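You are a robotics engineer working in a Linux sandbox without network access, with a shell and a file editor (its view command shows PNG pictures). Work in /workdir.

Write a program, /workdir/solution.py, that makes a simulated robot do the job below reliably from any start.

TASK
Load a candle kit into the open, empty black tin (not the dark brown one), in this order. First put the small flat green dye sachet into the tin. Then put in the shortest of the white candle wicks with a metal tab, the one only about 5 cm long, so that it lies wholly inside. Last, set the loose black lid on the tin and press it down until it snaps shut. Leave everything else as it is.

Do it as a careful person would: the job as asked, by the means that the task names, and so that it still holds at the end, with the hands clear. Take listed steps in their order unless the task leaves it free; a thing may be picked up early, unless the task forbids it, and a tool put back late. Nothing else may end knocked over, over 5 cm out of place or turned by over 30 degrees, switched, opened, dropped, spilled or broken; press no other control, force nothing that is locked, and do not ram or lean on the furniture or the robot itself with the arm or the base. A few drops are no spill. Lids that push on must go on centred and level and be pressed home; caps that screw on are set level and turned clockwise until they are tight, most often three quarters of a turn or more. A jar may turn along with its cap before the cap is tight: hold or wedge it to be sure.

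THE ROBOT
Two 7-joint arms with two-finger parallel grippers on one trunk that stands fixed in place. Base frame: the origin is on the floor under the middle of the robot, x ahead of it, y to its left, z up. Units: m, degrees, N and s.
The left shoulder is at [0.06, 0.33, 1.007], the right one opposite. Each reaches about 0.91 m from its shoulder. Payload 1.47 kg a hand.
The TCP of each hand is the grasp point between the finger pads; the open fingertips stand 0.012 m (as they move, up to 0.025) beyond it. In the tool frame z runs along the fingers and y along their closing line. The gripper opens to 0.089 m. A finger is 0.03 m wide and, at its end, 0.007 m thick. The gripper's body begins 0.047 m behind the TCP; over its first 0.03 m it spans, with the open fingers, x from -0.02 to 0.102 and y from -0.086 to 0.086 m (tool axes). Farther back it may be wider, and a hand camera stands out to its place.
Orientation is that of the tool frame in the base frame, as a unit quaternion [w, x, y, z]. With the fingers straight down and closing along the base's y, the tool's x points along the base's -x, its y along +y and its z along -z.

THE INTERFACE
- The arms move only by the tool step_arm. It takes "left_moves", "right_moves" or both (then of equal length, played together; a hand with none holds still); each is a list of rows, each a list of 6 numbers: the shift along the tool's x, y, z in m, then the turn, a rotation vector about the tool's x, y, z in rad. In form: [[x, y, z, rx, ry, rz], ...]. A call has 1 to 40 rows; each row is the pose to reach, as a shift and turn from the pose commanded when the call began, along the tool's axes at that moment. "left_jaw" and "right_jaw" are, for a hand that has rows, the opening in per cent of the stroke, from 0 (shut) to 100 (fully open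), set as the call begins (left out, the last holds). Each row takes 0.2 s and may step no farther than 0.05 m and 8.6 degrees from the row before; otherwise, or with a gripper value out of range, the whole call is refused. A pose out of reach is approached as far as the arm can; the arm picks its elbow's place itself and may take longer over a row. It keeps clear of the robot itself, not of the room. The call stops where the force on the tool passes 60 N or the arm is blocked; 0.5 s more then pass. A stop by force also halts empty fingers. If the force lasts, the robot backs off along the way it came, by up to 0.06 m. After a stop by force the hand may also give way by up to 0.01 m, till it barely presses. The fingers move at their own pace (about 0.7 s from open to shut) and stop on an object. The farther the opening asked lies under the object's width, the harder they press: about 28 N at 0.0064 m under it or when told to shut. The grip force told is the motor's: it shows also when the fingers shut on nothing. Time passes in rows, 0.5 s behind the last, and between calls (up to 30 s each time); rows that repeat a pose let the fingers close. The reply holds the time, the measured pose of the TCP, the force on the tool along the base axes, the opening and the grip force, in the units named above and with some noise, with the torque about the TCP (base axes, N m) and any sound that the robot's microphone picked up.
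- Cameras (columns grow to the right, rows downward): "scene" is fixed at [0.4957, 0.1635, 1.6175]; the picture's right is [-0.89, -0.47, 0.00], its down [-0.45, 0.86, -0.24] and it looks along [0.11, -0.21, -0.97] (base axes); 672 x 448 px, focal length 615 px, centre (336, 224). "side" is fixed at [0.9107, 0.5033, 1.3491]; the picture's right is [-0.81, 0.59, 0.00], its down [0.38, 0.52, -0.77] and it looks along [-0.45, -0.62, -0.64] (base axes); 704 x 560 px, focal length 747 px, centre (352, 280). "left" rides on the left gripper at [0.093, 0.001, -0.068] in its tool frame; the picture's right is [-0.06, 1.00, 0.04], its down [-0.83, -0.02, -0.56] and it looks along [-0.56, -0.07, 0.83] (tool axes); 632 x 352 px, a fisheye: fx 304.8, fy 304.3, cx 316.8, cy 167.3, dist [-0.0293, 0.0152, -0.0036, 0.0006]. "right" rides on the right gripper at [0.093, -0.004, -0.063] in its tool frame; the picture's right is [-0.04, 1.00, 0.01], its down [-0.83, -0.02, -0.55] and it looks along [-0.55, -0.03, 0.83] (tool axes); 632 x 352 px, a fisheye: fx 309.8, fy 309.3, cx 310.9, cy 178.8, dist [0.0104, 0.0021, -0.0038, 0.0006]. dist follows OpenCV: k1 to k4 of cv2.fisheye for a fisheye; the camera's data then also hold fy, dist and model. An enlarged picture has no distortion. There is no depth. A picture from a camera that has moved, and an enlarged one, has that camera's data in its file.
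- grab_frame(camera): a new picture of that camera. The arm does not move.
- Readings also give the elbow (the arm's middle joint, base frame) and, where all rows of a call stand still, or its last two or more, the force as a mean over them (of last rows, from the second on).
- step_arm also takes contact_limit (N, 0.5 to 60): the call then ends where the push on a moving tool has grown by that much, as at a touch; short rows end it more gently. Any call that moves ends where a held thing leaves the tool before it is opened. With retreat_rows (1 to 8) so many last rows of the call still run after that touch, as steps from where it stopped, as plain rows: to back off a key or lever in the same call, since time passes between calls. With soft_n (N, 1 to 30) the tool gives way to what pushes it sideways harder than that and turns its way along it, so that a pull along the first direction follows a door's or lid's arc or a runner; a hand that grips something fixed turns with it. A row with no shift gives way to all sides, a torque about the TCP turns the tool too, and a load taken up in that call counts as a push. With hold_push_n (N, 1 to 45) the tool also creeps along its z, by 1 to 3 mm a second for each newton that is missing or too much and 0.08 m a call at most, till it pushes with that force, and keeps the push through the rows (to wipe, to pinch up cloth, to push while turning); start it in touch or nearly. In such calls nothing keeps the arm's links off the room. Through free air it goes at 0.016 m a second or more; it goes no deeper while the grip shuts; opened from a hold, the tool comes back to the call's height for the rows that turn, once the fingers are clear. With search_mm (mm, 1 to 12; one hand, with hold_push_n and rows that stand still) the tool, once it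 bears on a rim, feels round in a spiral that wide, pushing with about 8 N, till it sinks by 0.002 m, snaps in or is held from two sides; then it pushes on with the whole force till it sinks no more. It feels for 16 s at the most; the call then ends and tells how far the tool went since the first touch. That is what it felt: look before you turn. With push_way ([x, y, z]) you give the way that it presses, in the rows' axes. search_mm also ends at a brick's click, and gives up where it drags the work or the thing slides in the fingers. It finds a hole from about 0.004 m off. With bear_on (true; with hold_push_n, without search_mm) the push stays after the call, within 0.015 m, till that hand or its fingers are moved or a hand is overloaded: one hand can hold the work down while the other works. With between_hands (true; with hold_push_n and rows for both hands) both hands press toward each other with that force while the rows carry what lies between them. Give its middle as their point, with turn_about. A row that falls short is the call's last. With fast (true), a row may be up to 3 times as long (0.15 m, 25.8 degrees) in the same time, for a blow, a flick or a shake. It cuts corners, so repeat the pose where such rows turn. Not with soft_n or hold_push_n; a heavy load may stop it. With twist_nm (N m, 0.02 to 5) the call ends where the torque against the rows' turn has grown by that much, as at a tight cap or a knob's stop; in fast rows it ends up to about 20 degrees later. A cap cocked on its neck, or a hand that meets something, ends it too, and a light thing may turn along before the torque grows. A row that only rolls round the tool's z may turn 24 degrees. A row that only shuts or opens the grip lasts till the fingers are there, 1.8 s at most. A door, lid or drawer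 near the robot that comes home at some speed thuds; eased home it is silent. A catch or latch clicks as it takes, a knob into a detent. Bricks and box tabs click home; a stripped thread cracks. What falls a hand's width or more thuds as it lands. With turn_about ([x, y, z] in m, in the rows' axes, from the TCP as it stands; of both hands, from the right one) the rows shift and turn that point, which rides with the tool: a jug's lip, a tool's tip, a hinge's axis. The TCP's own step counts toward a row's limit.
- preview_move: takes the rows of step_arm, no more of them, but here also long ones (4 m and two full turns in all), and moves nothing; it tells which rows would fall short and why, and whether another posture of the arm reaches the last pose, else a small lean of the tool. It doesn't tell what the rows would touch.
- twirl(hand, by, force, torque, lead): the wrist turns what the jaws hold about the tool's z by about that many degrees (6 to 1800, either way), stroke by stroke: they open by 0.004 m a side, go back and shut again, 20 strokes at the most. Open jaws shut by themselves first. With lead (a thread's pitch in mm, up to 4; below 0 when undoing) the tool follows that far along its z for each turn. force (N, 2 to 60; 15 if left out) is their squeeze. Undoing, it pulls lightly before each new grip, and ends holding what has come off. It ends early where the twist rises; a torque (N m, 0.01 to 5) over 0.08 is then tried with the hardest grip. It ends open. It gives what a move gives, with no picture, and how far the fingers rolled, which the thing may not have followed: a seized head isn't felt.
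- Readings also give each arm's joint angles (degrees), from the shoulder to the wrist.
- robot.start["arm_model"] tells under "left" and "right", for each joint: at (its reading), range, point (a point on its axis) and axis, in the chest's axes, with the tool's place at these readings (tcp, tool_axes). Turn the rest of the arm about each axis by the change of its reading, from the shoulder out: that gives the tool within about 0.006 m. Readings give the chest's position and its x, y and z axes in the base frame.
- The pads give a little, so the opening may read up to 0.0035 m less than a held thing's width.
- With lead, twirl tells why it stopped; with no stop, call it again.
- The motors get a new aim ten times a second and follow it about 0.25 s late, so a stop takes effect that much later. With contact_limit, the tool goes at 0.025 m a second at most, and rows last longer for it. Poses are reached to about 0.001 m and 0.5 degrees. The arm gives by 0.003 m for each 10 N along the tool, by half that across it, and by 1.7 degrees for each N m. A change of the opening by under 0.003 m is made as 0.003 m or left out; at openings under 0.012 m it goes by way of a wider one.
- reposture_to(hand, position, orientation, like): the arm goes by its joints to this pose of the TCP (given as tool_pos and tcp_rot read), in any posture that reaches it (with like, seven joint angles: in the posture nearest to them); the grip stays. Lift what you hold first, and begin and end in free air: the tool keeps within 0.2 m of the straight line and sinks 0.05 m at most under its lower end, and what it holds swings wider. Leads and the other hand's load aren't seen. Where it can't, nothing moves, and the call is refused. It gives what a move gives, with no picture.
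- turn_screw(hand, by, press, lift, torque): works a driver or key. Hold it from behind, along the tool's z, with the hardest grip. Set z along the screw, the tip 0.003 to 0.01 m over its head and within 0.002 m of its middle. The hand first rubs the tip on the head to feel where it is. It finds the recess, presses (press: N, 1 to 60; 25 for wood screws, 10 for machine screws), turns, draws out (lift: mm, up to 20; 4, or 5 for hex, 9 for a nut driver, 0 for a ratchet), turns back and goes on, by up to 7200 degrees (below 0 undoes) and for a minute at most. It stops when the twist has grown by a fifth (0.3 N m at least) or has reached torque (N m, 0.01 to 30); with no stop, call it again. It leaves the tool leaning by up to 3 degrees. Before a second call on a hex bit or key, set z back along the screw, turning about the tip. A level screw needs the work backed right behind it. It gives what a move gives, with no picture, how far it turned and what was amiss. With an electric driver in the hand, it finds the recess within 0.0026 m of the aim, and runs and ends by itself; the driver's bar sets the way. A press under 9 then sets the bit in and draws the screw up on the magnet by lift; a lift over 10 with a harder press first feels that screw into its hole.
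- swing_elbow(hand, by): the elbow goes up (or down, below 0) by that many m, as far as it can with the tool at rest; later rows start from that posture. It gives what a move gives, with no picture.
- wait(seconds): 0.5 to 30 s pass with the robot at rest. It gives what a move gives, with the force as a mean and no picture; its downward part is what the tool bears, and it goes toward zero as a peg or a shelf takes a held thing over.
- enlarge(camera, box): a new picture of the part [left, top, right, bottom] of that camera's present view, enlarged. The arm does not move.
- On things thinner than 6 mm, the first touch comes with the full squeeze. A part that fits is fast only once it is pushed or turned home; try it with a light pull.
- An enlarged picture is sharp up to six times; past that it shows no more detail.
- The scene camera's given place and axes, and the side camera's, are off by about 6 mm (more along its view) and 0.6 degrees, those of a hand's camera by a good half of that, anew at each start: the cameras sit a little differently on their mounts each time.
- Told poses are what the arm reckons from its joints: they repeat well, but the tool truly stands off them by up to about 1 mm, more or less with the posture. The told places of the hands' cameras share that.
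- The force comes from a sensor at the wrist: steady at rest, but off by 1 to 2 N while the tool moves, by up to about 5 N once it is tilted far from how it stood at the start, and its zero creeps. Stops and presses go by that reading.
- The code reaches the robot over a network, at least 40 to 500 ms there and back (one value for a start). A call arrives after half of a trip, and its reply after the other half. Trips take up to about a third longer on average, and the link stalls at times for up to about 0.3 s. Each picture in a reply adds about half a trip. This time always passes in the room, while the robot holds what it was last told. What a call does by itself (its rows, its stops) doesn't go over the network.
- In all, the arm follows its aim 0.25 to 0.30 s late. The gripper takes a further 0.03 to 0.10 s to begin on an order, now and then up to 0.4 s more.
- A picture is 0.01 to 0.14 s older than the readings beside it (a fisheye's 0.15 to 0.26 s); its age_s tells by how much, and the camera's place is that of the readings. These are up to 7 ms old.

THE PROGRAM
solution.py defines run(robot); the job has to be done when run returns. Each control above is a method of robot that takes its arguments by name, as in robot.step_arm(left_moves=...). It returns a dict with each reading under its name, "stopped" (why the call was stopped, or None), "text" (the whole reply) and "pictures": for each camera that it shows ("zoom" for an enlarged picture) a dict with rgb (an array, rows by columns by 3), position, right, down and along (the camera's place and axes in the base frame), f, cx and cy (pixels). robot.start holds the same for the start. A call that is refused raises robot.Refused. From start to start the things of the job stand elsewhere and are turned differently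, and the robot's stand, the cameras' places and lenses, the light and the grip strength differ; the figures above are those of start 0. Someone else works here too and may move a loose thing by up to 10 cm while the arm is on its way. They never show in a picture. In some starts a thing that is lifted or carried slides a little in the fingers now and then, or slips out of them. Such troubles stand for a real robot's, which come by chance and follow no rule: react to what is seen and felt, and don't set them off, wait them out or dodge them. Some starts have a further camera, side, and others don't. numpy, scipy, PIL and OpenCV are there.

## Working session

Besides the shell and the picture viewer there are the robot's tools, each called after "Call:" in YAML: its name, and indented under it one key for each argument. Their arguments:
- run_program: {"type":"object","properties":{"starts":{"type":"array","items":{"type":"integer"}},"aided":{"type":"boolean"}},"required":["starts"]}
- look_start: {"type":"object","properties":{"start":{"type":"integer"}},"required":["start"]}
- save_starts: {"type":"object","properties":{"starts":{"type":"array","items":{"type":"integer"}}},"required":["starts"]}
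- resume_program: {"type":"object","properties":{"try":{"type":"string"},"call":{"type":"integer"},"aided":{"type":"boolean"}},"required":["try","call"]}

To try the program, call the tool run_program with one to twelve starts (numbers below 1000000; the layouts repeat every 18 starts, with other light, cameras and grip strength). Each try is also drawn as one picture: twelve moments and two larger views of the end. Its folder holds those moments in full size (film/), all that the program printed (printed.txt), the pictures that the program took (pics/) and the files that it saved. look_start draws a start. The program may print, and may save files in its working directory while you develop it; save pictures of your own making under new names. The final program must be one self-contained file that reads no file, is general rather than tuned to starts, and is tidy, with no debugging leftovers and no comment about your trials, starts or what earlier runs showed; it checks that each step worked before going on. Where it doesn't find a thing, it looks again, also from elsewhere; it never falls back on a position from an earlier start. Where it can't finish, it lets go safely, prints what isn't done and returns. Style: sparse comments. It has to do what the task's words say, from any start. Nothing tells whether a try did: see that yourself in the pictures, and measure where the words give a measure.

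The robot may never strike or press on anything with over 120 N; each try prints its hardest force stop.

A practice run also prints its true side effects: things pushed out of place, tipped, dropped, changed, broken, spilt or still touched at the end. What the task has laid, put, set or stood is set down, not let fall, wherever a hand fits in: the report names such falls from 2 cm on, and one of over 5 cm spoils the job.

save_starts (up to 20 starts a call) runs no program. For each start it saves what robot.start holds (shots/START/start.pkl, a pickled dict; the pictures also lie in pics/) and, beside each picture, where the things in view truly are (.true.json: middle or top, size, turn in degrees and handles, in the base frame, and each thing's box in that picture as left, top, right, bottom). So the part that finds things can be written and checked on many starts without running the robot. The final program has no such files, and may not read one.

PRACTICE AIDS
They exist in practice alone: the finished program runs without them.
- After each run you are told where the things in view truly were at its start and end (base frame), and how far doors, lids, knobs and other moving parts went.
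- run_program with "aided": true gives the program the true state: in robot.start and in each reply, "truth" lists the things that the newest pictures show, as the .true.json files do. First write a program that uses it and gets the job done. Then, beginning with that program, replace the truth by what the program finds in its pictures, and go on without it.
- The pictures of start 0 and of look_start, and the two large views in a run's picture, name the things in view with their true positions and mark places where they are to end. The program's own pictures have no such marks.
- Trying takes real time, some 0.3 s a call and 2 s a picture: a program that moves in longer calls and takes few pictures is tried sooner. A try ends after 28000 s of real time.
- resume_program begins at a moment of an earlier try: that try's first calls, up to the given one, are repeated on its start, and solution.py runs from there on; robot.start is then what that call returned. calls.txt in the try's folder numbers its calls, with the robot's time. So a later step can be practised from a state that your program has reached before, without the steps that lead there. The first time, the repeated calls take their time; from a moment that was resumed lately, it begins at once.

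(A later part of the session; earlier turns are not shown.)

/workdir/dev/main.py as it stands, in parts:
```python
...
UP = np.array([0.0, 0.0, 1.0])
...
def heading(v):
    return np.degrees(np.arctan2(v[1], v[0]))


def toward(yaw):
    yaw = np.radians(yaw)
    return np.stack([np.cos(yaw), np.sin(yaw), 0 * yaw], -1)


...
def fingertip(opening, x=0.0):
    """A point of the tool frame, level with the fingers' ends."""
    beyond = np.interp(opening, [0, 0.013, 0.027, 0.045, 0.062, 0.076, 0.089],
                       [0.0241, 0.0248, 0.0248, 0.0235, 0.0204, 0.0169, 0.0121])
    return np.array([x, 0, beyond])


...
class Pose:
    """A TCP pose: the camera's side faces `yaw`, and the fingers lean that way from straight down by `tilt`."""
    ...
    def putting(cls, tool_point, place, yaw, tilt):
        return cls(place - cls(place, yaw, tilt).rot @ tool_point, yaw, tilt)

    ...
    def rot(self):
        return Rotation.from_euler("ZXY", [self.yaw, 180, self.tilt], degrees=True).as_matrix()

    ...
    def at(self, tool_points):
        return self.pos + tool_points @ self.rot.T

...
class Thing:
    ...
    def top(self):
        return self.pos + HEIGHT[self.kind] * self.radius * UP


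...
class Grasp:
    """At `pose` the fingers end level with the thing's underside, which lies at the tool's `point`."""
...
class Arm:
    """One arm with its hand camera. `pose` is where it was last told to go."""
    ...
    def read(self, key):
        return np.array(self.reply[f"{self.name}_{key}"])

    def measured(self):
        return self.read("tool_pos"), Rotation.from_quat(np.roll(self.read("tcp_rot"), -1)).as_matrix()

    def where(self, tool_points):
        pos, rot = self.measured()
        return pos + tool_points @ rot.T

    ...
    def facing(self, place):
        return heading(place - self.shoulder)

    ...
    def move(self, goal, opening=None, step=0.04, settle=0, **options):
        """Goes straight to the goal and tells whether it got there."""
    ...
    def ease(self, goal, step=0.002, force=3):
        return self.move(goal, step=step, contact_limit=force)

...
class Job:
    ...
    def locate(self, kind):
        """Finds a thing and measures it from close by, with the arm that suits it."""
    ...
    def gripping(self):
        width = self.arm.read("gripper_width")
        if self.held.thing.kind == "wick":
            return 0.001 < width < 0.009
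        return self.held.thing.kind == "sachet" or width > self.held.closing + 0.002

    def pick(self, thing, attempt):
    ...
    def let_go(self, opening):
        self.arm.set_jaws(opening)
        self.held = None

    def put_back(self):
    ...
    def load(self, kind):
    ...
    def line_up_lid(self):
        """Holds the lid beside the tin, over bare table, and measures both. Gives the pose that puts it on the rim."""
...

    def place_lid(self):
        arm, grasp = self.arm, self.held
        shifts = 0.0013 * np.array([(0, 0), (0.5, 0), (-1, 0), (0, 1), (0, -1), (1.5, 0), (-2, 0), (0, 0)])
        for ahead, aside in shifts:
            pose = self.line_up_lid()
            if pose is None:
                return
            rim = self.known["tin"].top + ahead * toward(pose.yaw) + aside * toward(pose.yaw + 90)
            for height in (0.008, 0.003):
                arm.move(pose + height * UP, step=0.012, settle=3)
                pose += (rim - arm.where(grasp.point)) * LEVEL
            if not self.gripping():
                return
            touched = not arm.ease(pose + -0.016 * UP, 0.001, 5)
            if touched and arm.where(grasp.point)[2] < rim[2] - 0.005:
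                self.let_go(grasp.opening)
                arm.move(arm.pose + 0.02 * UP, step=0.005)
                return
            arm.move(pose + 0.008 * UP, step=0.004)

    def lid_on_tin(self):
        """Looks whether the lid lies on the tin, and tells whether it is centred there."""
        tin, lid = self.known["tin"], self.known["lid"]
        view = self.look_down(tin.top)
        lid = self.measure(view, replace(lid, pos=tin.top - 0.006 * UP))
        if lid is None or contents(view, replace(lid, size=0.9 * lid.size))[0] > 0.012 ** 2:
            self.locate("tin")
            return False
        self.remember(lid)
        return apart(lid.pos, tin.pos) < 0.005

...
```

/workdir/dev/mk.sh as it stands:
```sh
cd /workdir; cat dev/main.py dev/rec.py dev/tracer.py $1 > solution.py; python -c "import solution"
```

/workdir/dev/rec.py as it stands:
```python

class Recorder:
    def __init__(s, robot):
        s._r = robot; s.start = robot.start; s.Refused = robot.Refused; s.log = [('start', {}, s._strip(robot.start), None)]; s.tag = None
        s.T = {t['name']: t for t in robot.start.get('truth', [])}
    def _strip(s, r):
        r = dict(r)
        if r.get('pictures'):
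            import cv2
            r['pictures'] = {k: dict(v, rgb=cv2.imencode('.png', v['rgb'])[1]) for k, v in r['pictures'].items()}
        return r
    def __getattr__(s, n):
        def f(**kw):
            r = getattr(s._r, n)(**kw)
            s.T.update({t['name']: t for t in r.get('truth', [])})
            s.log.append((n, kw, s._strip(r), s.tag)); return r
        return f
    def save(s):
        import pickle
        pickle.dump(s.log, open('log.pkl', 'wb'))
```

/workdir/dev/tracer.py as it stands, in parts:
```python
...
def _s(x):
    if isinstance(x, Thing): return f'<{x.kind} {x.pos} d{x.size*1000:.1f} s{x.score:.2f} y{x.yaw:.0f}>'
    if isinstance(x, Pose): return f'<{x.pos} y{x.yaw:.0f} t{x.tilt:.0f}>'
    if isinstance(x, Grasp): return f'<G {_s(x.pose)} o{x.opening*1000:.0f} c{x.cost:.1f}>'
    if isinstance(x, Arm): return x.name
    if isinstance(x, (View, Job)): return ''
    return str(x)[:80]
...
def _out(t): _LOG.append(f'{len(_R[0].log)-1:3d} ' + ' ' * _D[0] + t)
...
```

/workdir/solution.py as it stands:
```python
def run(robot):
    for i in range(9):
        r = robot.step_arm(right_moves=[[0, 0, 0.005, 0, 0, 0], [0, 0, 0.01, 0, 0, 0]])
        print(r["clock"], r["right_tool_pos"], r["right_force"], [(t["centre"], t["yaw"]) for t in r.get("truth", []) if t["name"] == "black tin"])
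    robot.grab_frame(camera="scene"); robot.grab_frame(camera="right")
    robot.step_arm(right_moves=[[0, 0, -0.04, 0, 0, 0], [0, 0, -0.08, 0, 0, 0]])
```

View /workdir/pics/m1.png

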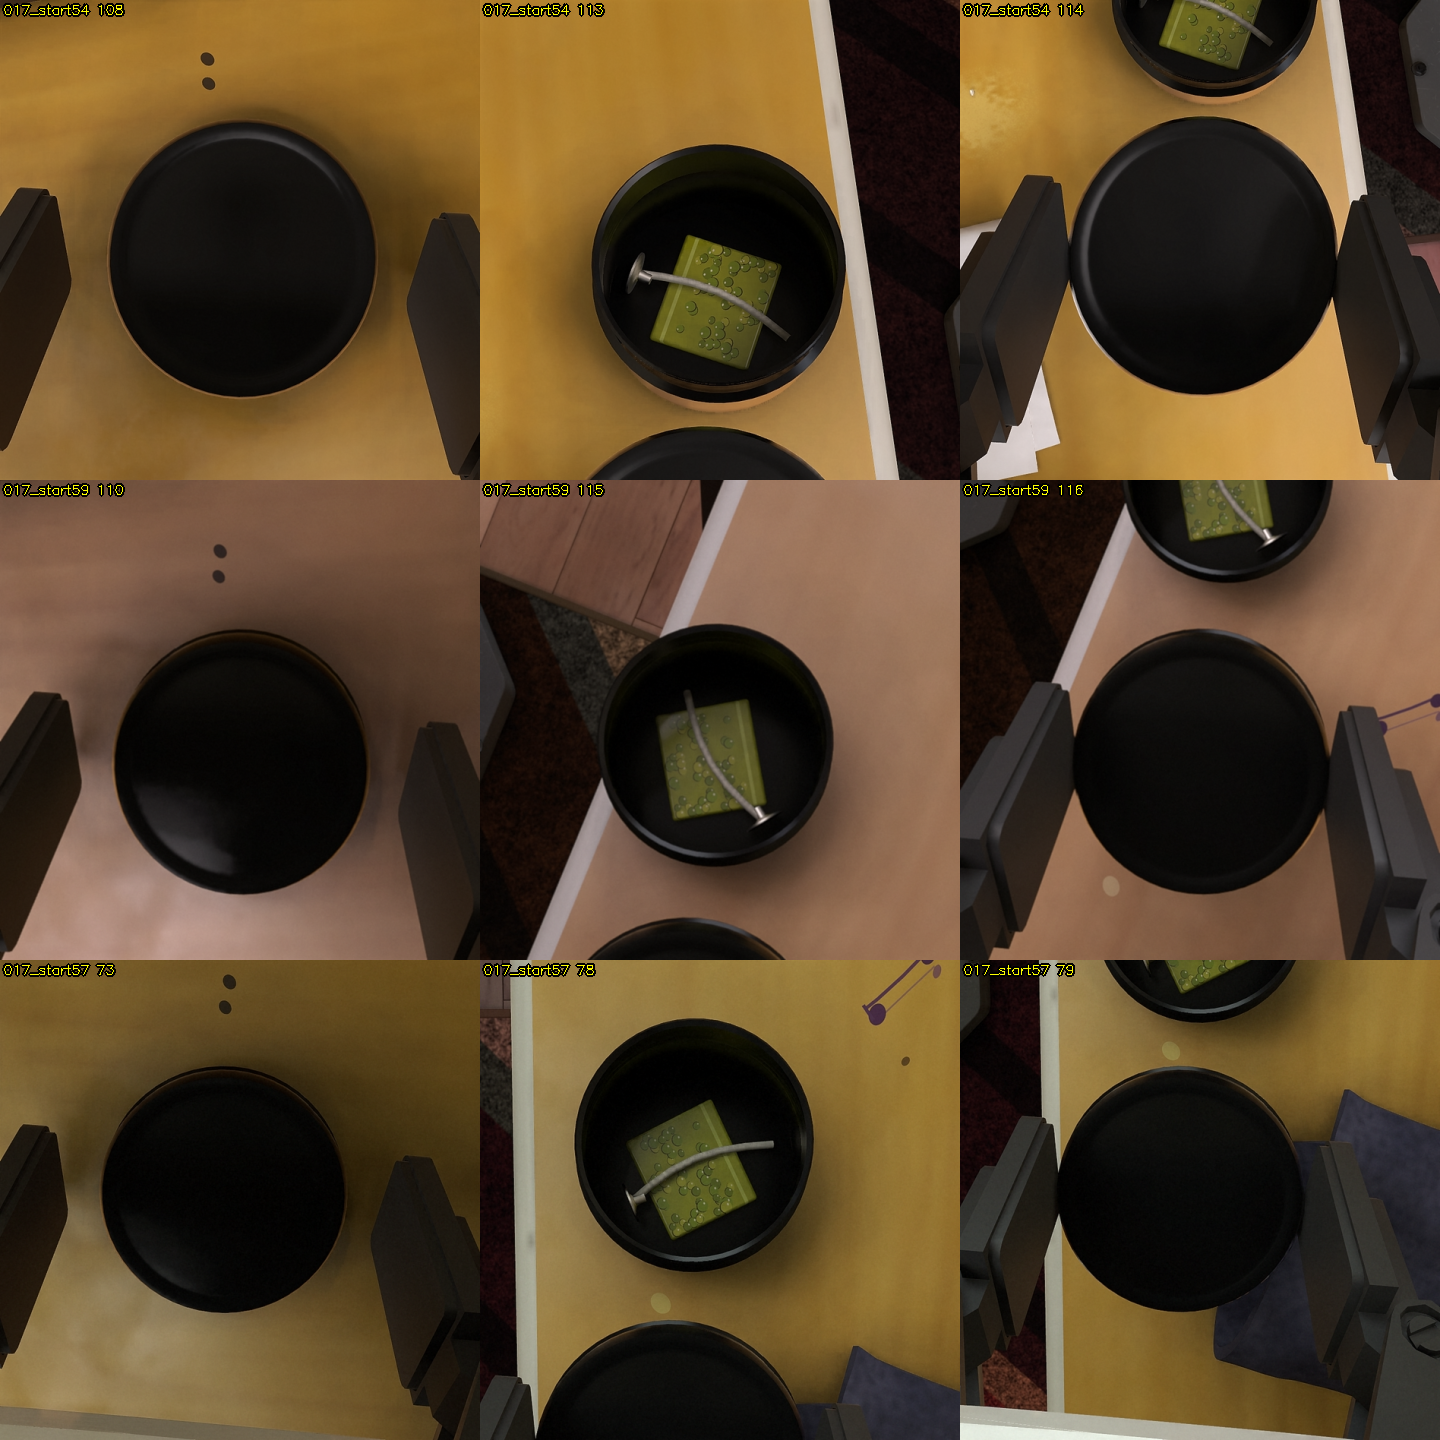

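```bash
cd /workdir; cat > dev/replay.py <<'E'
# Rebuilds a Job's state offline from a run's log, up to the entry of a given method.
import sys,pickle,importlib.util,copy; sys.path.insert(0,'/workdir/dev')
import cv2,numpy as np
class Fake:
    class Refused(Exception): pass
    def __init__(s,run):
        s.L=pickle.load(open(f'/workdir/runs/{run}/log.pkl','rb')); s.i=0; s.start=s.get()
    def get(s):
        r=copy.deepcopy(s.L[s.i][2])
        for v in (r.get('pictures') or {}).values(): v['rgb']=cv2.imdecode(v['rgb'],1)
        return r
    def __getattr__(s,n):
        if n.startswith('_'): raise AttributeError(n)
        def f(**kw):
            s.i+=1; assert s.L[s.i][0]==n,(s.i,n,s.L[s.i][0]); return s.get()
        return f
E
cat >> dev/tracer.py <<'E'
import pickle as _pk
class _P(_pk.Pickler):
    def persistent_id(s, o):
        if isinstance(o, Recorder): return 'robot'
        if isinstance(o, type) and o in (Job, Arm, View, Thing, Pose, Grasp): return o.__name__
class _U(_pk.Unpickler):
    def persistent_load(s, k): return _R[0] if k == 'robot' else globals()[k]
def _keep(f):
    def g(job, *a):
        _P(open(f'state{len(_R[0].log)-1}.pkl', 'wb')).dump(job); return f(job, *a)
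    return g
Job.load = _keep(Job.load); Job.shut = _keep(Job.shut)
def _job(run, call): return _U(open(f'/workdir/runs/{run}/state{call}.pkl', 'rb')).load()
def _T(n): 
    t = _R[0].T.get({'tin': 'black tin', 'lid': 'black tin lid', 'wick': 'very short tabbed candle wick', 'sachet': 'green dye sachet'}[n])
    return t and f"{n} {t['centre']} y{t['yaw']} t{t['tilt']} z{t['foot_top_z']}"
E
sh dev/mk.sh; cat > /tmp/st.py <<'E'
import sys,os,time; sys.path[:0]=['/workdir','/workdir/dev']
from replay import Fake
import solution as S
for run in sys.argv[1:]:
    os.makedirs('/tmp/rp',exist_ok=True); os.chdir('/tmp/rp'); os.system('rm -f state*'); t=time.time()
    S.run(Fake(run)); os.system(f'cp state* /workdir/runs/{run}/; ls -la state*'); print(time.time()-t)
E
python /tmp/st.py 017_start54 017_start59; df -h /workdir | tail -1; du -sh runs
```

```text
-rw-r--r-- 1 agent agent 14158411 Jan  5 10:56 state36.pkl
-rw-r--r-- 1 agent agent 25796692 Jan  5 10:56 state77.pkl
-rw-r--r-- 1 agent agent 25796874 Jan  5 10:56 state99.pkl
-rw-r--r-- 1 agent agent 14202228 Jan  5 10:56 state36.pkl
-rw-r--r-- 1 agent agent 14202391 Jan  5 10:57 state53.pkl
-rw-r--r-- 1 agent agent 25829394 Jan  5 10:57 state99.pkl
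The sachet and the wick are in the tin, and its lid has snapped shut.
calls 247 picks 4 lineups 14 presses 1 tucks 0
27.407351970672607
The sachet and the wick are in the tin, and its lid has snapped shut.
calls 185 picks 7 lineups 22 presses 2 tucks 0
24.41128659248352
/dev/vda        252G  3.6G   78G   5% /
1.6G	runs
```

```bash
cd /workdir; cat > dev/x1.py <<'E'
def _run(robot):
    job = _job('017_start54', 99)
    G = Job.grasps
    for tilt, x, lift in ((40, -0.006, 0), (40, -0.011, 0), (34, -0.006, 0), (34, -0.011, 0), (28, -0.006, 0), (28, -0.011, 0), (40, -0.014, 0)):
        Job.grasps = G
        lid = job.locate('lid'); arm = job.arm
        def grasps(self, arm, thing):
            pose = Pose.putting(fingertip(thing.size, x), thing.pos, arm.facing(thing.pos), tilt)
            pose += (thing.pos - pose.at(fingertip(thing.size, -0.0155))) * UP
            yield Grasp(thing, pose, (thing.pos - pose.pos) @ pose.rot, thing.size + 0.014, thing.size - 0.009, 0)
        Job.grasps = grasps
        try: ok = job.pick(lid, 0)
        except Stuck as e: print(e); continue
        print(tilt, x, ok, arm.where(job.held.point), _T('lid'))
        arm.move(arm.pose + 0.04 * UP + np.array([-0.05, 0, 0]), step=0.015, settle=3)
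        print('    ', arm.where(job.held.point), _T('lid'))
        job.put_back()
E
sh dev/mk.sh dev/x1.py
```

```text
(no output)
```

Call:
resume_program:
  try: "017_start54"
  call: 99
  aided: true

```text
start 54: the program ran to its end; ended at 413 s after 96 calls; force stops 0; side effects: none; picture: runs/019_start54/film.png
truly, at the start (base frame, m): green dye sachet middle [0.754, 0.102, 0.721], turned -76.0 degrees; black tin middle [0.584, 0.111, 0.738], turned -15.0 degrees; very short tabbed candle wick middle [0.631, -0.064, 0.724], turned 131.0 degrees; dark blue rag middle [0.699, -0.179, 0.727], its own corners [[0.607, -0.13, 0.723], [0.651, -0.11, 0.724], [0.792, -0.174, 0.723], [0.764, -0.132, 0.723]], 55% lying open; black tin lid middle [0.79, -0.058, 0.726], turned -145.0 degrees; scale unit key middle [0.638, 0.307, 0.742], slid to -0.0 (shut 0.0, open 0.001); scale tare key middle [0.637, 0.327, 0.742], slid to -0.0 (shut 0.0, open 0.001); scale power key middle [0.637, 0.346, 0.742], slid to -0.0 (shut 0.0, open 0.001); waxy gold tin middle [0.854, -0.194, 0.74], turned -134.0 degrees; probe sheath middle [0.88, -0.114, 0.727], turned 102.0 degrees; white paper serviette middle [0.711, 0.222, 0.722], its own corners [[0.642, 0.245, 0.721], [0.649, 0.253, 0.721], [0.769, 0.266, 0.722], [0.76, 0.271, 0.721]], 53% lying open; thermometer unit key middle [0.875, -0.039, 0.734], slid to -0.0 (shut 0.0, open 0.001)
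truly, at the end (base frame, m): green dye sachet middle [0.584, 0.111, 0.725], turned -113.0 degrees; black tin middle [0.584, 0.111, 0.738], turned -15.0 degrees; very short tabbed candle wick middle [0.585, 0.113, 0.729], turned 153.0 degrees; black tin lid middle [0.792, -0.056, 0.726], turned -150.0 degrees; thermometer unit key middle [0.875, -0.039, 0.734], slid to -0.0 (shut 0.0, open 0.001); probe thermometer middle [0.876, -0.056, 0.727], turned 172.0 degrees; lighter button middle [0.899, -0.025, 0.726], slid to -0.0 (shut 0.0, open 0.004); wooden craft stick middle [0.863, 0.094, 0.775], turned -122.0 degrees; probe sheath middle [0.88, -0.114, 0.727], turned 102.0 degrees; dark blue rag middle [0.699, -0.179, 0.727], its own corners [[0.607, -0.13, 0.723], [0.651, -0.11, 0.724], [0.792, -0.174, 0.723], [0.764, -0.132, 0.723]], 55% lying open; teal gas lighter middle [0.908, 0.007, 0.726], turned -94.0 degrees; copper tin lid middle [0.917, -0.069, 0.728], turned -88.0 degrees; waxy gold tin middle [0.854, -0.194, 0.74], turned -134.0 degrees; wooden craft stick middle [0.909, 0.097, 0.78], turned -134.0 degrees; purple wax bowl middle [0.887, 0.128, 0.749], turned -19.0 degrees; wooden craft stick middle [0.884, 0.146, 0.779], turned 145.0 degrees
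truly, parts that move: scale unit key slides from 0 (shut) to 1 (open) mm: -0 at the start, -0 to -0 on the way, -0 at the end; scale tare key slides from 0 (shut) to 1 (open) mm: -0 at the start, -0 to -0 on the way, -0 at the end; scale power key slides from 0 (shut) to 1 (open) mm: -0 at the start, -0 to -0 on the way, -0 at the end; thermometer unit key slides from 0 (shut) to 1 (open) mm: -0 at the start, -0 to -0 on the way, -0 at the end; lighter button slides from 0 (shut) to 4 (open) mm: -0 at the start, -0 to -0 on the way, -0 at the end; thermometer power key slides from 0 (shut) to 1 (open) mm: -0 at the start, -0 to -0 on the way, -0 at the end
40 -0.006 True [ 0.7895 -0.0583  0.7265] lid [0.79, -0.058, 0.732] y-145.0 t0 z[0.726, 0.738]
     [ 0.7394 -0.0578  0.7667] lid [0.741, -0.057, 0.772] y-145.0 t0 z[0.766, 0.778]
40 -0.011 True [ 0.7905 -0.0573  0.7263] lid [0.791, -0.058, 0.732] y-146.0 t0 z[0.726, 0.738]
     [ 0.7407 -0.0566  0.7664] lid [0.741, -0.057, 0.772] y-146.0 t0 z[0.766, 0.778]
34 -0.006 True [ 0.7911 -0.0568  0.7269] lid [0.791, -0.057, 0.733] y-150.0 t0 z[0.727, 0.738]
     [ 0.7414 -0.0572  0.7673] lid [0.742, -0.057, 0.773] y-150.0 t0 z[0.767, 0.779]
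34 -0.011 True [ 0.7914 -0.0569  0.7268] lid [0.791, -0.057, 0.733] y-150.0 t0 z[0.727, 0.739]
     [ 0.742  -0.0563  0.7666] lid [0.742, -0.056, 0.773] y-150.0 t0 z[0.767, 0.779]
28 -0.006 True [ 0.792  -0.0566  0.7266] lid [0.792, -0.057, 0.733] y-150.0 t0 z[0.727, 0.739]
     [ 0.7421 -0.0557  0.7671] lid [0.742, -0.056, 0.774] y-150.0 t0 z[0.768, 0.78]
the lid is out of reach
40 -0.014 True [ 0.792  -0.0563  0.7272] lid [0.792, -0.056, 0.733] y-150.0 t0 z[0.727, 0.739]
     [ 0.742  -0.0561  0.7673] lid [0.742, -0.056, 0.773] y-150.0 t0 z[0.767, 0.779]
calls 97 picks 7 lineups 0 presses 0 tucks 0
```

```bash
cd /workdir; grep -E '^(109|11[0-9]) ' runs/017_start54/trace.txt | cut -c1-170; cat > dev/x1.py <<'E'
def _run(robot):
    job = _job('017_start54', 99); arm = job.arms[0]; arm.reply = robot.start
    pos, arm.rot = arm.measured(); arm.pose = Pose(pos, heading(arm.rot[:, 0]), np.degrees(np.arcsin(arm.rot[2, 0])))
    print(_s(arm.pose), _T('lid'), _T('tin'))
    for i in range(6):
        arm.move(arm.pose + -0.001 * UP, settle=3)
        print(arm.read('tool_pos'), arm.read('force'), _T('lid'), _T('tin'))
E
sh dev/mk.sh dev/x1.py
```

```text
109   . l <[ 0.7824 -0.0563  0.7468] y-12 t40> e[-0.3  0.1  0.6] F[0.8 0.1 0.9] w65.3/27.5  
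109  =clasp  -> True
110  . l <[ 0.7824 -0.0563  0.7533] y-12 t40> e[-0.4 -0.2  0.2] F[1.  0.3 0.6] w65.3/27.8  
110 =pick  -> True
110 place_lid 
110  line_up_lid 
111   . l <[ 0.7824 -0.0563  0.7907] y-12 t40> e[-1.3  0.3 -0.2] F[0.8 0.5 0.7] w65.3/27.2  
112   . l <[0.5947 0.1929 0.7907] y-98 t40> e[-1.1 -0.1 -0.7] F[-0.1  1.9 -1. ] w64.5/26.8  
113   =fit  <tin [0.5837 0.1105 0.7204] d63.4 s0.99 y0> 0.005 0 0.001 -> <tin [0.5839 0.1112 0.7204] d64.1 s1.00 y0>
114   =fit  <lid [0.5928 0.1851 0.7629] d65.4 s1.00 y0> 0.003 0.0005 0 0.02 -> <lid [0.5922 0.1841 0.7638] d65.4 s0.91 y0>
114  =line_up_lid  -> <[0.5853 0.1198 0.7822] y-98 t40>
115  . l <[0.5853 0.1198 0.7902] y-98 t40> e[-1.4  0.3  0. ] F[-0.2  2.  -0.9] w64.5/26.2  
116  . l <[0.5866 0.1196 0.7852] y-98 t40> e[-1.   0.4 -0.3] F[ 0.1  1.9 -0.9] w64.5/26.0  
117  . l <[0.5862 0.1194 0.7662] y-98 t40> e[-0.9 -0.5 17.9] F[-0.1  2.   0.3] w64.5/25.6  STOP : the force on the tool changed by as much
118  . l <[0.5862 0.1194 0.7902] y-98 t40> e[ 0.6  1.  -0.3] F[-0.1  2.2 -1.1] w64.5/26.4  
118  line_up_lid 
119   . l <[0.5954 0.1952 0.7902] y-98 t40> e[0.1 0.4 0. ] F[-0.3  2.3 -1.1] w64.5/26.3  
```

Call:
resume_program:
  try: "017_start54"
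  call: 116
  aided: true

```text
start 54: the program ran to its end; ended at 244 s after 6 calls; force stops 0; side effects: tin black/cap is still touched; picture: runs/020_start54/film.png
truly, at the start (base frame, m): green dye sachet middle [0.754, 0.102, 0.721], turned -76.0 degrees; black tin middle [0.584, 0.111, 0.738], turned -15.0 degrees; very short tabbed candle wick middle [0.631, -0.064, 0.724], turned 131.0 degrees; dark blue rag middle [0.699, -0.179, 0.727], its own corners [[0.607, -0.13, 0.723], [0.651, -0.11, 0.724], [0.792, -0.174, 0.723], [0.764, -0.132, 0.723]], 55% lying open; black tin lid middle [0.79, -0.058, 0.726], turned -145.0 degrees; scale unit key middle [0.638, 0.307, 0.742], slid to -0.0 (shut 0.0, open 0.001); scale tare key middle [0.637, 0.327, 0.742], slid to -0.0 (shut 0.0, open 0.001); scale power key middle [0.637, 0.346, 0.742], slid to -0.0 (shut 0.0, open 0.001); waxy gold tin middle [0.854, -0.194, 0.74], turned -134.0 degrees; probe sheath middle [0.88, -0.114, 0.727], turned 102.0 degrees; white paper serviette middle [0.711, 0.222, 0.722], its own corners [[0.642, 0.245, 0.721], [0.649, 0.253, 0.721], [0.769, 0.266, 0.722], [0.76, 0.271, 0.721]], 53% lying open; thermometer unit key middle [0.875, -0.039, 0.734], slid to -0.0 (shut 0.0, open 0.001)
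truly, at the end (base frame, m): green dye sachet middle [0.584, 0.11, 0.726], turned -112.0 degrees; black tin middle [0.584, 0.11, 0.738], turned -14.0 degrees; very short tabbed candle wick middle [0.585, 0.112, 0.729], turned 155.0 degrees; black tin lid middle [0.585, 0.111, 0.762], turned 132.0 degrees; white paper serviette middle [0.711, 0.222, 0.722], its own corners [[0.642, 0.245, 0.721], [0.649, 0.253, 0.721], [0.769, 0.266, 0.722], [0.76, 0.271, 0.721]], 53% lying open; scale unit key middle [0.638, 0.307, 0.742], slid to -0.0 (shut 0.0, open 0.001); scale tare key middle [0.637, 0.327, 0.742], slid to -0.0 (shut 0.0, open 0.001); scale power key middle [0.637, 0.346, 0.742], slid to -0.0 (shut 0.0, open 0.001); wick sticker middle [0.808, 0.208, 0.721], turned -136.0 degrees; wooden craft stick middle [0.856, 0.092, 0.777], turned -131.0 degrees; wax crumb middle [0.827, 0.235, 0.722], turned -67.0 degrees; white kitchen scale middle [0.713, 0.363, 0.737], turned -89.0 degrees; wooden craft stick middle [0.871, 0.169, 0.78], turned -141.0 degrees; wooden craft stick middle [0.88, 0.14, 0.779], turned 145.0 degrees; purple wax bowl middle [0.882, 0.121, 0.749], turned -18.0 degrees; probe thermometer middle [0.876, -0.056, 0.727], turned 172.0 degrees
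truly, parts that move: scale unit key slides from 0 (shut) to 1 (open) mm: -0 at the start, -0 to -0 on the way, -0 at the end; scale tare key slides from 0 (shut) to 1 (open) mm: -0 at the start, -0 to -0 on the way, -0 at the end; scale power key slides from 0 (shut) to 1 (open) mm: -0 at the start, -0 to -0 on the way, -0 at the end; thermometer unit key slides from 0 (shut) to 1 (open) mm: -0 at the start, -0 to -0 on the way, -0 at the end; lighter button slides from 0 (shut) to 4 (open) mm: -0 at the start, -0 to -0 on the way, -0 at the end
<[0.5857 0.1195 0.7852] y-97 t40> lid [0.584, 0.111, 0.763] y132.0 t4 z[0.754, 0.772] tin [0.583, 0.11, 0.738] y-14.0 t1 z[0.72, 0.756]
[0.5856 0.1192 0.7851] [-0.2  2.   1.7] lid [0.584, 0.111, 0.763] y132.0 t4 z[0.754, 0.772] tin [0.583, 0.11, 0.738] y-14.0 t1 z[0.72, 0.756]
[0.5857 0.1189 0.7851] [-0.4  1.9  3. ] lid [0.584, 0.111, 0.763] y132.0 t4 z[0.754, 0.772] tin [0.583, 0.11, 0.739] y-14.0 t2 z[0.72, 0.757]
[0.5857 0.1187 0.7841] [-0.5  2.   3.9] lid [0.584, 0.11, 0.762] y132.0 t3 z[0.754, 0.77] tin [0.583, 0.11, 0.739] y-14.0 t3 z[0.72, 0.758]
[0.586  0.119  0.7838] [-0.7  2.6  4.7] lid [0.585, 0.111, 0.762] y132.0 t2 z[0.755, 0.769] tin [0.584, 0.11, 0.739] y-14.0 t2 z[0.72, 0.758]
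[0.5862 0.1196 0.7836] [0.  2.2 5.4] lid [0.585, 0.111, 0.762] y132.0 t1 z[0.755, 0.768] tin [0.584, 0.11, 0.738] y-14.0 t1 z[0.72, 0.757]
[0.5863 0.1192 0.7835] [0.1 2.9 6.3] lid [0.585, 0.111, 0.762] y132.0 t1 z[0.755, 0.768] tin [0.584, 0.11, 0.738] y-14.0 t1 z[0.72, 0.757]
calls 7 picks 0 lineups 0 presses 0 tucks 0
```

```bash
cd /workdir; python - <<'E'
s=open('dev/main.py').read()
old=s[s.index("    def place_lid(self"):s.index("    def lid_on_tin(self")]
new='''    def seat_lid(self, level):
        """Hooks the lid's lowered edge over the rim and slides it up to the tin, which centres itself; then levels it."""
        arm, point, tin = self.arm, self.held.point, self.known["tin"]

        def pose(ahead, height, slant):
            place = tin.top + ahead * toward(level.yaw) + height * UP
            return Pose.putting(point, place, level.yaw, level.tilt + slant)

        def height():
            return arm.where(point)[2] - tin.top[2]

        if not (arm.move(pose(-0.005, 0.014, 12), step=0.012, settle=2) and self.gripping()):
            return False
        if arm.ease(pose(-0.005, -0.008, 12), 0.001, 1.5) or height() > 0.004:
            return False
        touch = height()
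        arm.ease(pose(-0.005, touch + 0.001, 12), force=5)
        arm.ease(pose(0.001, touch + 0.001, 12), 0.001, 5)
        arm.ease(pose(0.003, touch - 0.005, 0), 0.0007, 8)
        arm.ease(pose(0.0025, -0.018, 0), 0.001, 6)
        return -0.013 < height() < -0.0055

    def place_lid(self):
        arm, grasp = self.arm, self.held
        for _ in range(3):
            level = self.line_up_lid()
            if level is None:
                return
            if self.seat_lid(level):
                self.known["tin"].pos[:2] = arm.where(grasp.point)[:2]
                self.let_go(grasp.opening)
            arm.move(arm.pose + 0.02 * UP, step=0.005)
            if not self.held:
                return

'''
s=s.replace(old,new)
open('dev/main.py','w').write(s)
E
cat > dev/x1.py <<'E'
def _run(robot):
    job = _job('017_start54', 99)
    job.pick(job.locate('lid'), 0); arm = job.arm; g = job.held
    for a, b, t in ((0,0,0),(0,0,0),(2,0,0),(-2,0,0),(0,2,0),(0,-2,0),(0,0,6),(0,0,-6),(0,3,0),(0,-3,0),(-1.5,1.5,-5),(1.5,-1.5,5),(-3,0,0),(3,0,0)):
        level = job.line_up_lid()
        if level is None: print('no lineup'); break
        p0 = g.point.copy()
        g.point = p0 - (a * toward(level.yaw) + b * toward(level.yaw + 90)) @ level.rot / 1000
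        level.tilt += t
        before = _T('lid')
        ok = job.seat_lid(level)
        print((a, b, t), ok, '%.1f' % (1000 * (arm.where(g.point)[2] - job.known['tin'].top[2])), before.split()[5], '|', _T('lid'), _T('tin'))
        g.point = p0
        arm.move(arm.pose + 0.02 * UP, step=0.004)
        job.known['tin'].pos[:2] = robot.T['black tin']['centre'][:2]
    job.put_back()
_m0 = Arm.move
def _m1(s, *a, **k):
    r = _m0(s, *a, **k); _out(f'.      {_T("lid")} {_T("tin")}'); return r
Arm.move = _m1
E
sh dev/mk.sh dev/x1.py
```

```text
(no output)
```

Call:
resume_program:
  try: "017_start54"
  call: 99
  aided: true

```text
start 54: the program ran to its end; ended at 542 s after 157 calls; force stops 0; side effects: none; picture: runs/021_start54/film.png
truly, at the start (base frame, m): green dye sachet middle [0.754, 0.102, 0.721], turned -76.0 degrees; black tin middle [0.584, 0.111, 0.738], turned -15.0 degrees; very short tabbed candle wick middle [0.631, -0.064, 0.724], turned 131.0 degrees; dark blue rag middle [0.699, -0.179, 0.727], its own corners [[0.607, -0.13, 0.723], [0.651, -0.11, 0.724], [0.792, -0.174, 0.723], [0.764, -0.132, 0.723]], 55% lying open; black tin lid middle [0.79, -0.058, 0.726], turned -145.0 degrees; scale unit key middle [0.638, 0.307, 0.742], slid to -0.0 (shut 0.0, open 0.001); scale tare key middle [0.637, 0.327, 0.742], slid to -0.0 (shut 0.0, open 0.001); scale power key middle [0.637, 0.346, 0.742], slid to -0.0 (shut 0.0, open 0.001); waxy gold tin middle [0.854, -0.194, 0.74], turned -134.0 degrees; probe sheath middle [0.88, -0.114, 0.727], turned 102.0 degrees; white paper serviette middle [0.711, 0.222, 0.722], its own corners [[0.642, 0.245, 0.721], [0.649, 0.253, 0.721], [0.769, 0.266, 0.722], [0.76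, 0.271, 0.721]], 53% lying open; thermometer unit key middle [0.875, -0.039, 0.734], slid to -0.0 (shut 0.0, open 0.001)
truly, at the end (base frame, m): green dye sachet middle [0.581, 0.079, 0.725], turned -120.0 degrees; black tin middle [0.58, 0.084, 0.738], turned -22.0 degrees; very short tabbed candle wick middle [0.579, 0.085, 0.728], turned 154.0 degrees; black tin lid middle [0.787, -0.056, 0.726], turned -140.0 degrees; thermometer unit key middle [0.875, -0.039, 0.734], slid to -0.0 (shut 0.0, open 0.001); probe thermometer middle [0.876, -0.056, 0.727], turned 172.0 degrees; dark blue rag middle [0.699, -0.179, 0.727], its own corners [[0.607, -0.13, 0.723], [0.651, -0.11, 0.724], [0.792, -0.174, 0.723], [0.764, -0.132, 0.723]], 55% lying open; probe sheath middle [0.88, -0.114, 0.727], turned 102.0 degrees; lighter button middle [0.899, -0.025, 0.726], slid to -0.0 (shut 0.0, open 0.004); wooden craft stick middle [0.856, 0.092, 0.777], turned -131.0 degrees; teal gas lighter middle [0.908, 0.007, 0.726], turned -94.0 degrees; copper tin lid middle [0.917, -0.069, 0.728], turned -88.0 degrees; waxy gold tin middle [0.854, -0.194, 0.74], turned -134.0 degrees; wax crumb middle [0.669, 0.131, 0.721], turned 4.0 degrees; wooden craft stick middle [0.905, 0.091, 0.78], turned -134.0 degrees; purple wax bowl middle [0.882, 0.121, 0.749], turned -18.0 degrees
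truly, parts that move: scale unit key slides from 0 (shut) to 1 (open) mm: -0 at the start, -0 to -0 on the way, -0 at the end; scale tare key slides from 0 (shut) to 1 (open) mm: -0 at the start, -0 to -0 on the way, -0 at the end; scale power key slides from 0 (shut) to 1 (open) mm: -0 at the start, -0 to -0 on the way, -0 at the end; thermometer unit key slides from 0 (shut) to 1 (open) mm: -0 at the start, -0 to -0 on the way, -0 at the end; lighter button slides from 0 (shut) to 4 (open) mm: -0 at the start, -0 to -0 on the way, -0 at the end; thermometer power key slides from 0 (shut) to 1 (open) mm: -0 at the start, -0 to -0 on the way, -0 at the end
(0, 0, 0) True -7.6 t0 | lid [0.585, 0.108, 0.753] y132.0 t0 z[0.747, 0.759] tin [0.584, 0.109, 0.738] y-15.0 t0 z[0.72, 0.755]
(0, 0, 0) True -7.5 t0 | lid [0.583, 0.106, 0.753] y132.0 t0 z[0.747, 0.759] tin [0.583, 0.106, 0.738] y-16.0 t0 z[0.72, 0.755]
(2, 0, 0) True -6.5 t0 | lid [0.583, 0.102, 0.754] y132.0 t4 z[0.745, 0.763] tin [0.582, 0.102, 0.738] y-17.0 t1 z[0.72, 0.756]
(-2, 0, 0) False 1.5 t4 | lid [0.583, 0.104, 0.762] y133.0 t1 z[0.755, 0.768] tin [0.582, 0.102, 0.738] y-16.0 t1 z[0.72, 0.756]
(0, 2, 0) False 0.4 t6 | lid [0.585, 0.099, 0.761] y133.0 t1 z[0.754, 0.768] tin [0.585, 0.1, 0.738] y-15.0 t0 z[0.72, 0.756]
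(0, -2, 0) True -6.5 t3 | lid [0.583, 0.098, 0.754] y133.0 t3 z[0.746, 0.762] tin [0.582, 0.098, 0.738] y-17.0 t1 z[0.72, 0.756]
(0, 0, 6) True -6.6 t3 | lid [0.583, 0.096, 0.754] y133.0 t3 z[0.746, 0.762] tin [0.582, 0.096, 0.738] y-19.0 t0 z[0.72, 0.755]
(0, 0, -6) False -5.2 t3 | lid [0.583, 0.093, 0.755] y133.0 t7 z[0.744, 0.767] tin [0.583, 0.094, 0.738] y-21.0 t0 z[0.72, 0.756]
(0, 3, 0) False 0.7 t1 | lid [0.585, 0.093, 0.761] y132.0 t1 z[0.755, 0.768] tin [0.584, 0.092, 0.738] y-22.0 t1 z[0.72, 0.757]
(0, -3, 0) False 0.6 t1 | lid [0.583, 0.091, 0.761] y133.0 t1 z[0.754, 0.767] tin [0.583, 0.09, 0.738] y-21.0 t0 z[0.72, 0.755]
(-1.5, 1.5, -5) False 1.0 t1 | lid [0.585, 0.089, 0.762] y133.0 t2 z[0.755, 0.769] tin [0.584, 0.089, 0.738] y-21.0 t1 z[0.72, 0.757]
(1.5, -1.5, 5) True -6.2 t1 | lid [0.582, 0.087, 0.755] y133.0 t6 z[0.744, 0.765] tin [0.582, 0.086, 0.738] y-23.0 t1 z[0.72, 0.756]
(-3, 0, 0) True -7.5 t2 | lid [0.582, 0.087, 0.753] y133.0 t1 z[0.746, 0.76] tin [0.581, 0.087, 0.738] y-23.0 t0 z[0.72, 0.755]
(3, 0, 0) True -7.8 t1 | lid [0.581, 0.083, 0.753] y133.0 t1 z[0.746, 0.76] tin [0.581, 0.083, 0.738] y-22.0 t0 z[0.72, 0.755]
calls 158 picks 1 lineups 14 presses 0 tucks 0
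```

```bash
cd /workdir; cat > dev/tv.py <<'E'
import sys,re
L=open(f'/workdir/runs/{sys.argv[1]}/trace.txt').read().split('\n')
want=[int(x) for x in sys.argv[2:]]; k=-1; prev=''
for l in L:
    if '=line_up_lid' in l: k+=1; (k in want) and print('--',k)
    if k in want and ' . ' in l:
        if ' lid [' in l: print(prev, re.sub(r' y-?\d+\.0| z\[[^]]*\]','',l[l.index('lid'):]))
        else: prev=re.sub(r'STOP.*','STOP',l.split(' . ')[1][2:])
E
python dev/tv.py 021_start54 0 2 3 4 8 9
```

```text
-- 0
<[0.5864 0.1286 0.7931] y-98 t52> e[ 0.8  0.5 -0.6] F[ 0.   2.5 -1.3] w64.7/26.8   lid [0.585, 0.118, 0.774] t12 tin [0.584, 0.111, 0.738] t0
<[0.5864 0.1286 0.7711] y-98 t52> e[0.4 0.9 7. ] F[ 0.1  2.4 -1.1] w64.7/26.8  STOP lid [0.585, 0.118, 0.759] t12 tin [0.584, 0.111, 0.738] t0
<[0.5864 0.1286 0.7791] y-98 t52> e[ 0.7  0.5 -0.3] F[ 0.2  2.8 -1.3] w64.7/26.1   lid [0.585, 0.118, 0.76] t12 tin [0.584, 0.111, 0.738] t0
<[0.5856 0.1227 0.7791] y-98 t52> e[ 0.6  0.2 -0.3] F[-0.2  2.4 -1.3] w64.7/26.9   lid [0.584, 0.112, 0.76] t12 tin [0.584, 0.11, 0.738] t0
<[0.5847 0.1157 0.7751] y-98 t40> e[0.8 0.1 0.3] F[-0.2  2.1 -0.9] w64.7/26.3   lid [0.584, 0.109, 0.755] t0 tin [0.584, 0.109, 0.738] t0
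<[0.5848 0.1162 0.7632] y-98 t40> e[ 1.1 -0.3 10.4] F[-0.3  2.   0.2] w64.7/26.5  STOP lid [0.585, 0.108, 0.753] t0 tin [0.584, 0.109, 0.738] t0
<[0.5859 0.1159 0.7936] y-98 t40> e[-0.8  0.2 -0.2] F[-0.1  2.2 -1. ] w64.7/26.5   lid [0.584, 0.109, 0.773] t0 tin [0.584, 0.109, 0.738] t0
<[0.5957 0.1916 0.7892] y-98 t40> e[-0.7  0.3 -0.5] F[-0.2  1.9 -0.9] w64.7/26.5   lid [0.594, 0.185, 0.768] t0 tin [0.584, 0.109, 0.738] t0
-- 2
<[0.5855 0.1228 0.7938] y-98 t52> e[-0.4 -0.2 -0.1] F[-0.2  2.5 -1.6] w64.7/26.1   lid [0.583, 0.111, 0.775] t12 tin [0.583, 0.106, 0.738] t0
<[0.5855 0.1228 0.7718] y-98 t52> e[-0.3 -0.1  7. ] F[ 0.   2.7 -0.7] w64.5/26.5  STOP lid [0.583, 0.111, 0.76] t8 tin [0.583, 0.106, 0.738] t0
<[0.5855 0.1228 0.7798] y-98 t52> e[-0.3 -0.3  0.4] F[-0.1  2.4 -1.5] w64.5/26.4   lid [0.583, 0.111, 0.761] t8 tin [0.583, 0.106, 0.738] t0
<[0.5846 0.1169 0.7798] y-98 t52> e[-0.4  0.5  0.2] F[ 0.   2.5 -1.3] w64.5/26.2   lid [0.583, 0.106, 0.761] t8 tin [0.583, 0.105, 0.738] t0
<[0.5836 0.1098 0.7755] y-98 t40> e[-0.7 -0.3  0.1] F[-0.1  1.9 -1. ] w64.5/26.3   lid [0.582, 0.102, 0.755] t4 tin [0.582, 0.102, 0.738] t0
<[0.5837 0.1103 0.7636] y-98 t40> e[ 0.2 -1.  11.5] F[-0.2  2.1  0.9] w64.5/26.3  STOP lid [0.583, 0.102, 0.754] t4 tin [0.582, 0.102, 0.738] t1
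<[0.5839 0.1093 0.7951] y-99 t40> e[-0.4  0.5 -0.7] F[-0.2  2.1 -0.9] w64.5/25.8   lid [0.582, 0.103, 0.773] t4 tin [0.582, 0.103, 0.738] t0
<[0.5947 0.1857 0.7896] y-98 t40> e[-0.9  0.1 -0.7] F[-0.1  1.9 -1.1] w64.5/26.2   lid [0.592, 0.179, 0.768] t4 tin [0.582, 0.103, 0.738] t0
-- 3
<[0.5851 0.1227 0.793 ] y-98 t52> e[-0.9  0.3 -0.2] F[-0.1  2.5 -1.4] w64.5/25.8   lid [0.582, 0.112, 0.773] t6 tin [0.582, 0.103, 0.738] t0
<[0.5851 0.1227 0.771 ] y-98 t52> e[-0.6  0.6  8.6] F[ 0.2  2.5 -0.9] w64.5/25.8  STOP lid [0.583, 0.112, 0.76] t6 tin [0.582, 0.103, 0.738] t0
<[0.5851 0.1227 0.7806] y-98 t52> e[ 0.  -0.7 -0.1] F[-0.2  2.3 -1.4] w64.5/26.3   lid [0.583, 0.111, 0.761] t6 tin [0.582, 0.103, 0.738] t0
<[0.5842 0.1167 0.7806] y-98 t52> e[-0.1  0.5 -0.4] F[-0.2  2.1 -1.2] w64.5/26.7   lid [0.582, 0.106, 0.761] t6 tin [0.582, 0.103, 0.738] t0
<[0.5832 0.1098 0.7771] y-98 t40> e[0.8 2.5 5. ] F[ 0.   2.3 -0.1] w64.5/26.1  STOP lid [0.583, 0.104, 0.762] t1 tin [0.582, 0.103, 0.738] t1
<[0.5832 0.1102 0.7635] y-98 t40> e[ 0.6  1.5 18.7] F[ 0.   2.1 -0.1] w64.5/26.2  STOP lid [0.583, 0.104, 0.762] t1 tin [0.582, 0.102, 0.738] t1
<[0.5838 0.1117 0.8022] y-99 t44> e[ 0.1  0.1 -0.2] F[ 0.   2.  -1.1] w64.5/26.1   lid [0.583, 0.104, 0.781] t2 tin [0.582, 0.103, 0.738] t0
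<[0.5946 0.1853 0.7895] y-98 t40> e[-0.3  0.1  0.5] F[-0.2  2.  -1.1] w64.5/26.3   lid [0.593, 0.179, 0.769] t6 tin [0.582, 0.103, 0.738] t0
-- 4
<[0.5871 0.1194 0.7932] y-98 t52> e[ 0.1  0.1 -0. ] F[-0.1  2.4 -1.3] w64.5/26.5   lid [0.585, 0.109, 0.774] t7 tin [0.582, 0.103, 0.738] t0
<[0.5871 0.1194 0.7712] y-98 t52> e[0.2 0.6 9.7] F[-0.1  2.3 -0.9] w64.5/26.3  STOP lid [0.585, 0.109, 0.761] t7 tin [0.582, 0.102, 0.738] t0
<[0.5871 0.1194 0.7818] y-98 t52> e[-0.1 -1.   0.1] F[ 0.1  2.3 -1.3] w64.5/26.2   lid [0.585, 0.108, 0.762] t7 tin [0.582, 0.102, 0.738] t0
<[0.5862 0.1134 0.7818] y-98 t52> e[ 0.1  0.4 -0.1] F[-0.1  2.3 -1.2] w64.5/25.8   lid [0.584, 0.103, 0.762] t7 tin [0.583, 0.102, 0.738] t0
<[0.5852 0.1065 0.7778] y-98 t40> e[ 0.4 -0.7  4.8] F[-0.2  2.2 -1.1] w64.5/26.1  STOP lid [0.584, 0.099, 0.762] t1 tin [0.584, 0.1, 0.738] t0
<[0.5853 0.107  0.7632] y-98 t40> e[ 0.6 -1.1 18.2] F[-0.3  2.   0.2] w64.5/26.2  STOP lid [0.585, 0.099, 0.761] t1 tin [0.585, 0.1, 0.738] t0
<[0.5859 0.1059 0.8014] y-99 t42> e[ 0.1 -0.3  0. ] F[-0.1  2.1 -1.3] w64.5/26.3   lid [0.585, 0.099, 0.781] t2 tin [0.585, 0.1, 0.738] t0
<[0.5975 0.182  0.7892] y-99 t40> e[-0.1  0.3  0.1] F[-0.3  2.1 -1.2] w64.5/26.4   lid [0.596, 0.176, 0.768] t3 tin [0.585, 0.1, 0.738] t0
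-- 8
<[0.5886 0.1111 0.7935] y-99 t52> e[-0.8  0.   0.6] F[ 0.2  2.2 -1.4] w64.5/26.2   lid [0.586, 0.1, 0.775] t10 tin [0.583, 0.094, 0.738] t0
<[0.5886 0.1111 0.7715] y-99 t52> e[-0.7  0.2  9. ] F[-0.1  2.2 -0.8] w64.5/26.4  STOP lid [0.586, 0.101, 0.762] t10 tin [0.583, 0.094, 0.738] t0
<[0.5886 0.1111 0.7815] y-99 t52> e[-0.3 -0.4  0. ] F[ 0.   2.2 -1.4] w64.5/26.6   lid [0.586, 0.1, 0.762] t11 tin [0.583, 0.094, 0.738] t0
<[0.5876 0.1051 0.7815] y-99 t52> e[-0.4  0.2 -0.2] F[ 0.   2.5 -1.5] w64.5/26.2   lid [0.585, 0.095, 0.762] t11 tin [0.584, 0.092, 0.738] t0
<[0.5864 0.0981 0.7774] y-99 t40> e[0.1 1.7 4.4] F[-0.2  1.9  2. ] w64.5/26.3  STOP lid [0.585, 0.092, 0.761] t1 tin [0.584, 0.092, 0.739] t2
<[0.5865 0.0986 0.7635] y-99 t40> e[ 0.2  1.7 18.5] F[0.3 1.9 0.4] w64.5/25.5  STOP lid [0.585, 0.093, 0.761] t1 tin [0.584, 0.092, 0.738] t1
<[0.5867 0.1003 0.802 ] y-100 t42> e[ 0.2  0.8 -0.6] F[-0.1  2.3 -1.1] w64.5/26.3   lid [0.585, 0.094, 0.781] t1 tin [0.584, 0.092, 0.738] t0
<[0.5974 0.1736 0.7895] y-99 t40> e[-0.4  0.2 -0.4] F[-0.1  1.9 -1.2] w64.5/25.9   lid [0.596, 0.167, 0.768] t1 tin [0.584, 0.092, 0.738] t0
-- 9
<[0.5846 0.1102 0.7932] y-99 t52> e[-0.4  0.5 -0.5] F[ 0.   2.5 -1.4] w64.5/25.7   lid [0.583, 0.101, 0.773] t6 tin [0.584, 0.092, 0.738] t0
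<[0.5846 0.1102 0.7712] y-99 t52> e[0.3 0.6 9.4] F[ 0.1  2.5 -0.5] w64.5/26.1  STOP lid [0.583, 0.101, 0.761] t6 tin [0.584, 0.092, 0.738] t0
<[0.5846 0.1102 0.7816] y-99 t52> e[-0.3  0.3  0.1] F[ 0.2  2.4 -1.2] w64.5/26.4   lid [0.583, 0.1, 0.762] t7 tin [0.584, 0.092, 0.738] t0
<[0.5836 0.1043 0.7816] y-99 t52> e[-0.2  0.6  0. ] F[ 0.   2.6 -1.3] w64.5/26.3   lid [0.582, 0.095, 0.762] t7 tin [0.583, 0.091, 0.738] t0
<[0.5824 0.0974 0.7775] y-99 t40> e[0.6 0.4 4.7] F[-0.1  2.1  0.1] w64.5/26.3  STOP lid [0.582, 0.091, 0.761] t1 tin [0.583, 0.091, 0.739] t2
<[0.5825 0.0979 0.7631] y-99 t40> e[ 1.1 -0.5 18.5] F[ 0.   2.2 -0.8] w64.5/26.1  STOP lid [0.583, 0.091, 0.761] t1 tin [0.583, 0.09, 0.738] t0
<[0.5836 0.0974 0.8016] y-100 t41> e[0.5 0.3 0.4] F[ 0.1  2.2 -0.9] w64.5/26.1   lid [0.583, 0.091, 0.781] t1 tin [0.583, 0.09, 0.738] t0
<[0.597  0.1717 0.7891] y-100 t40> e[-0.4 -0.1 -0. ] F[-0.1  2.1 -1.2] w64.5/26.4   lid [0.596, 0.165, 0.768] t1 tin [0.583, 0.09, 0.738] t0
```

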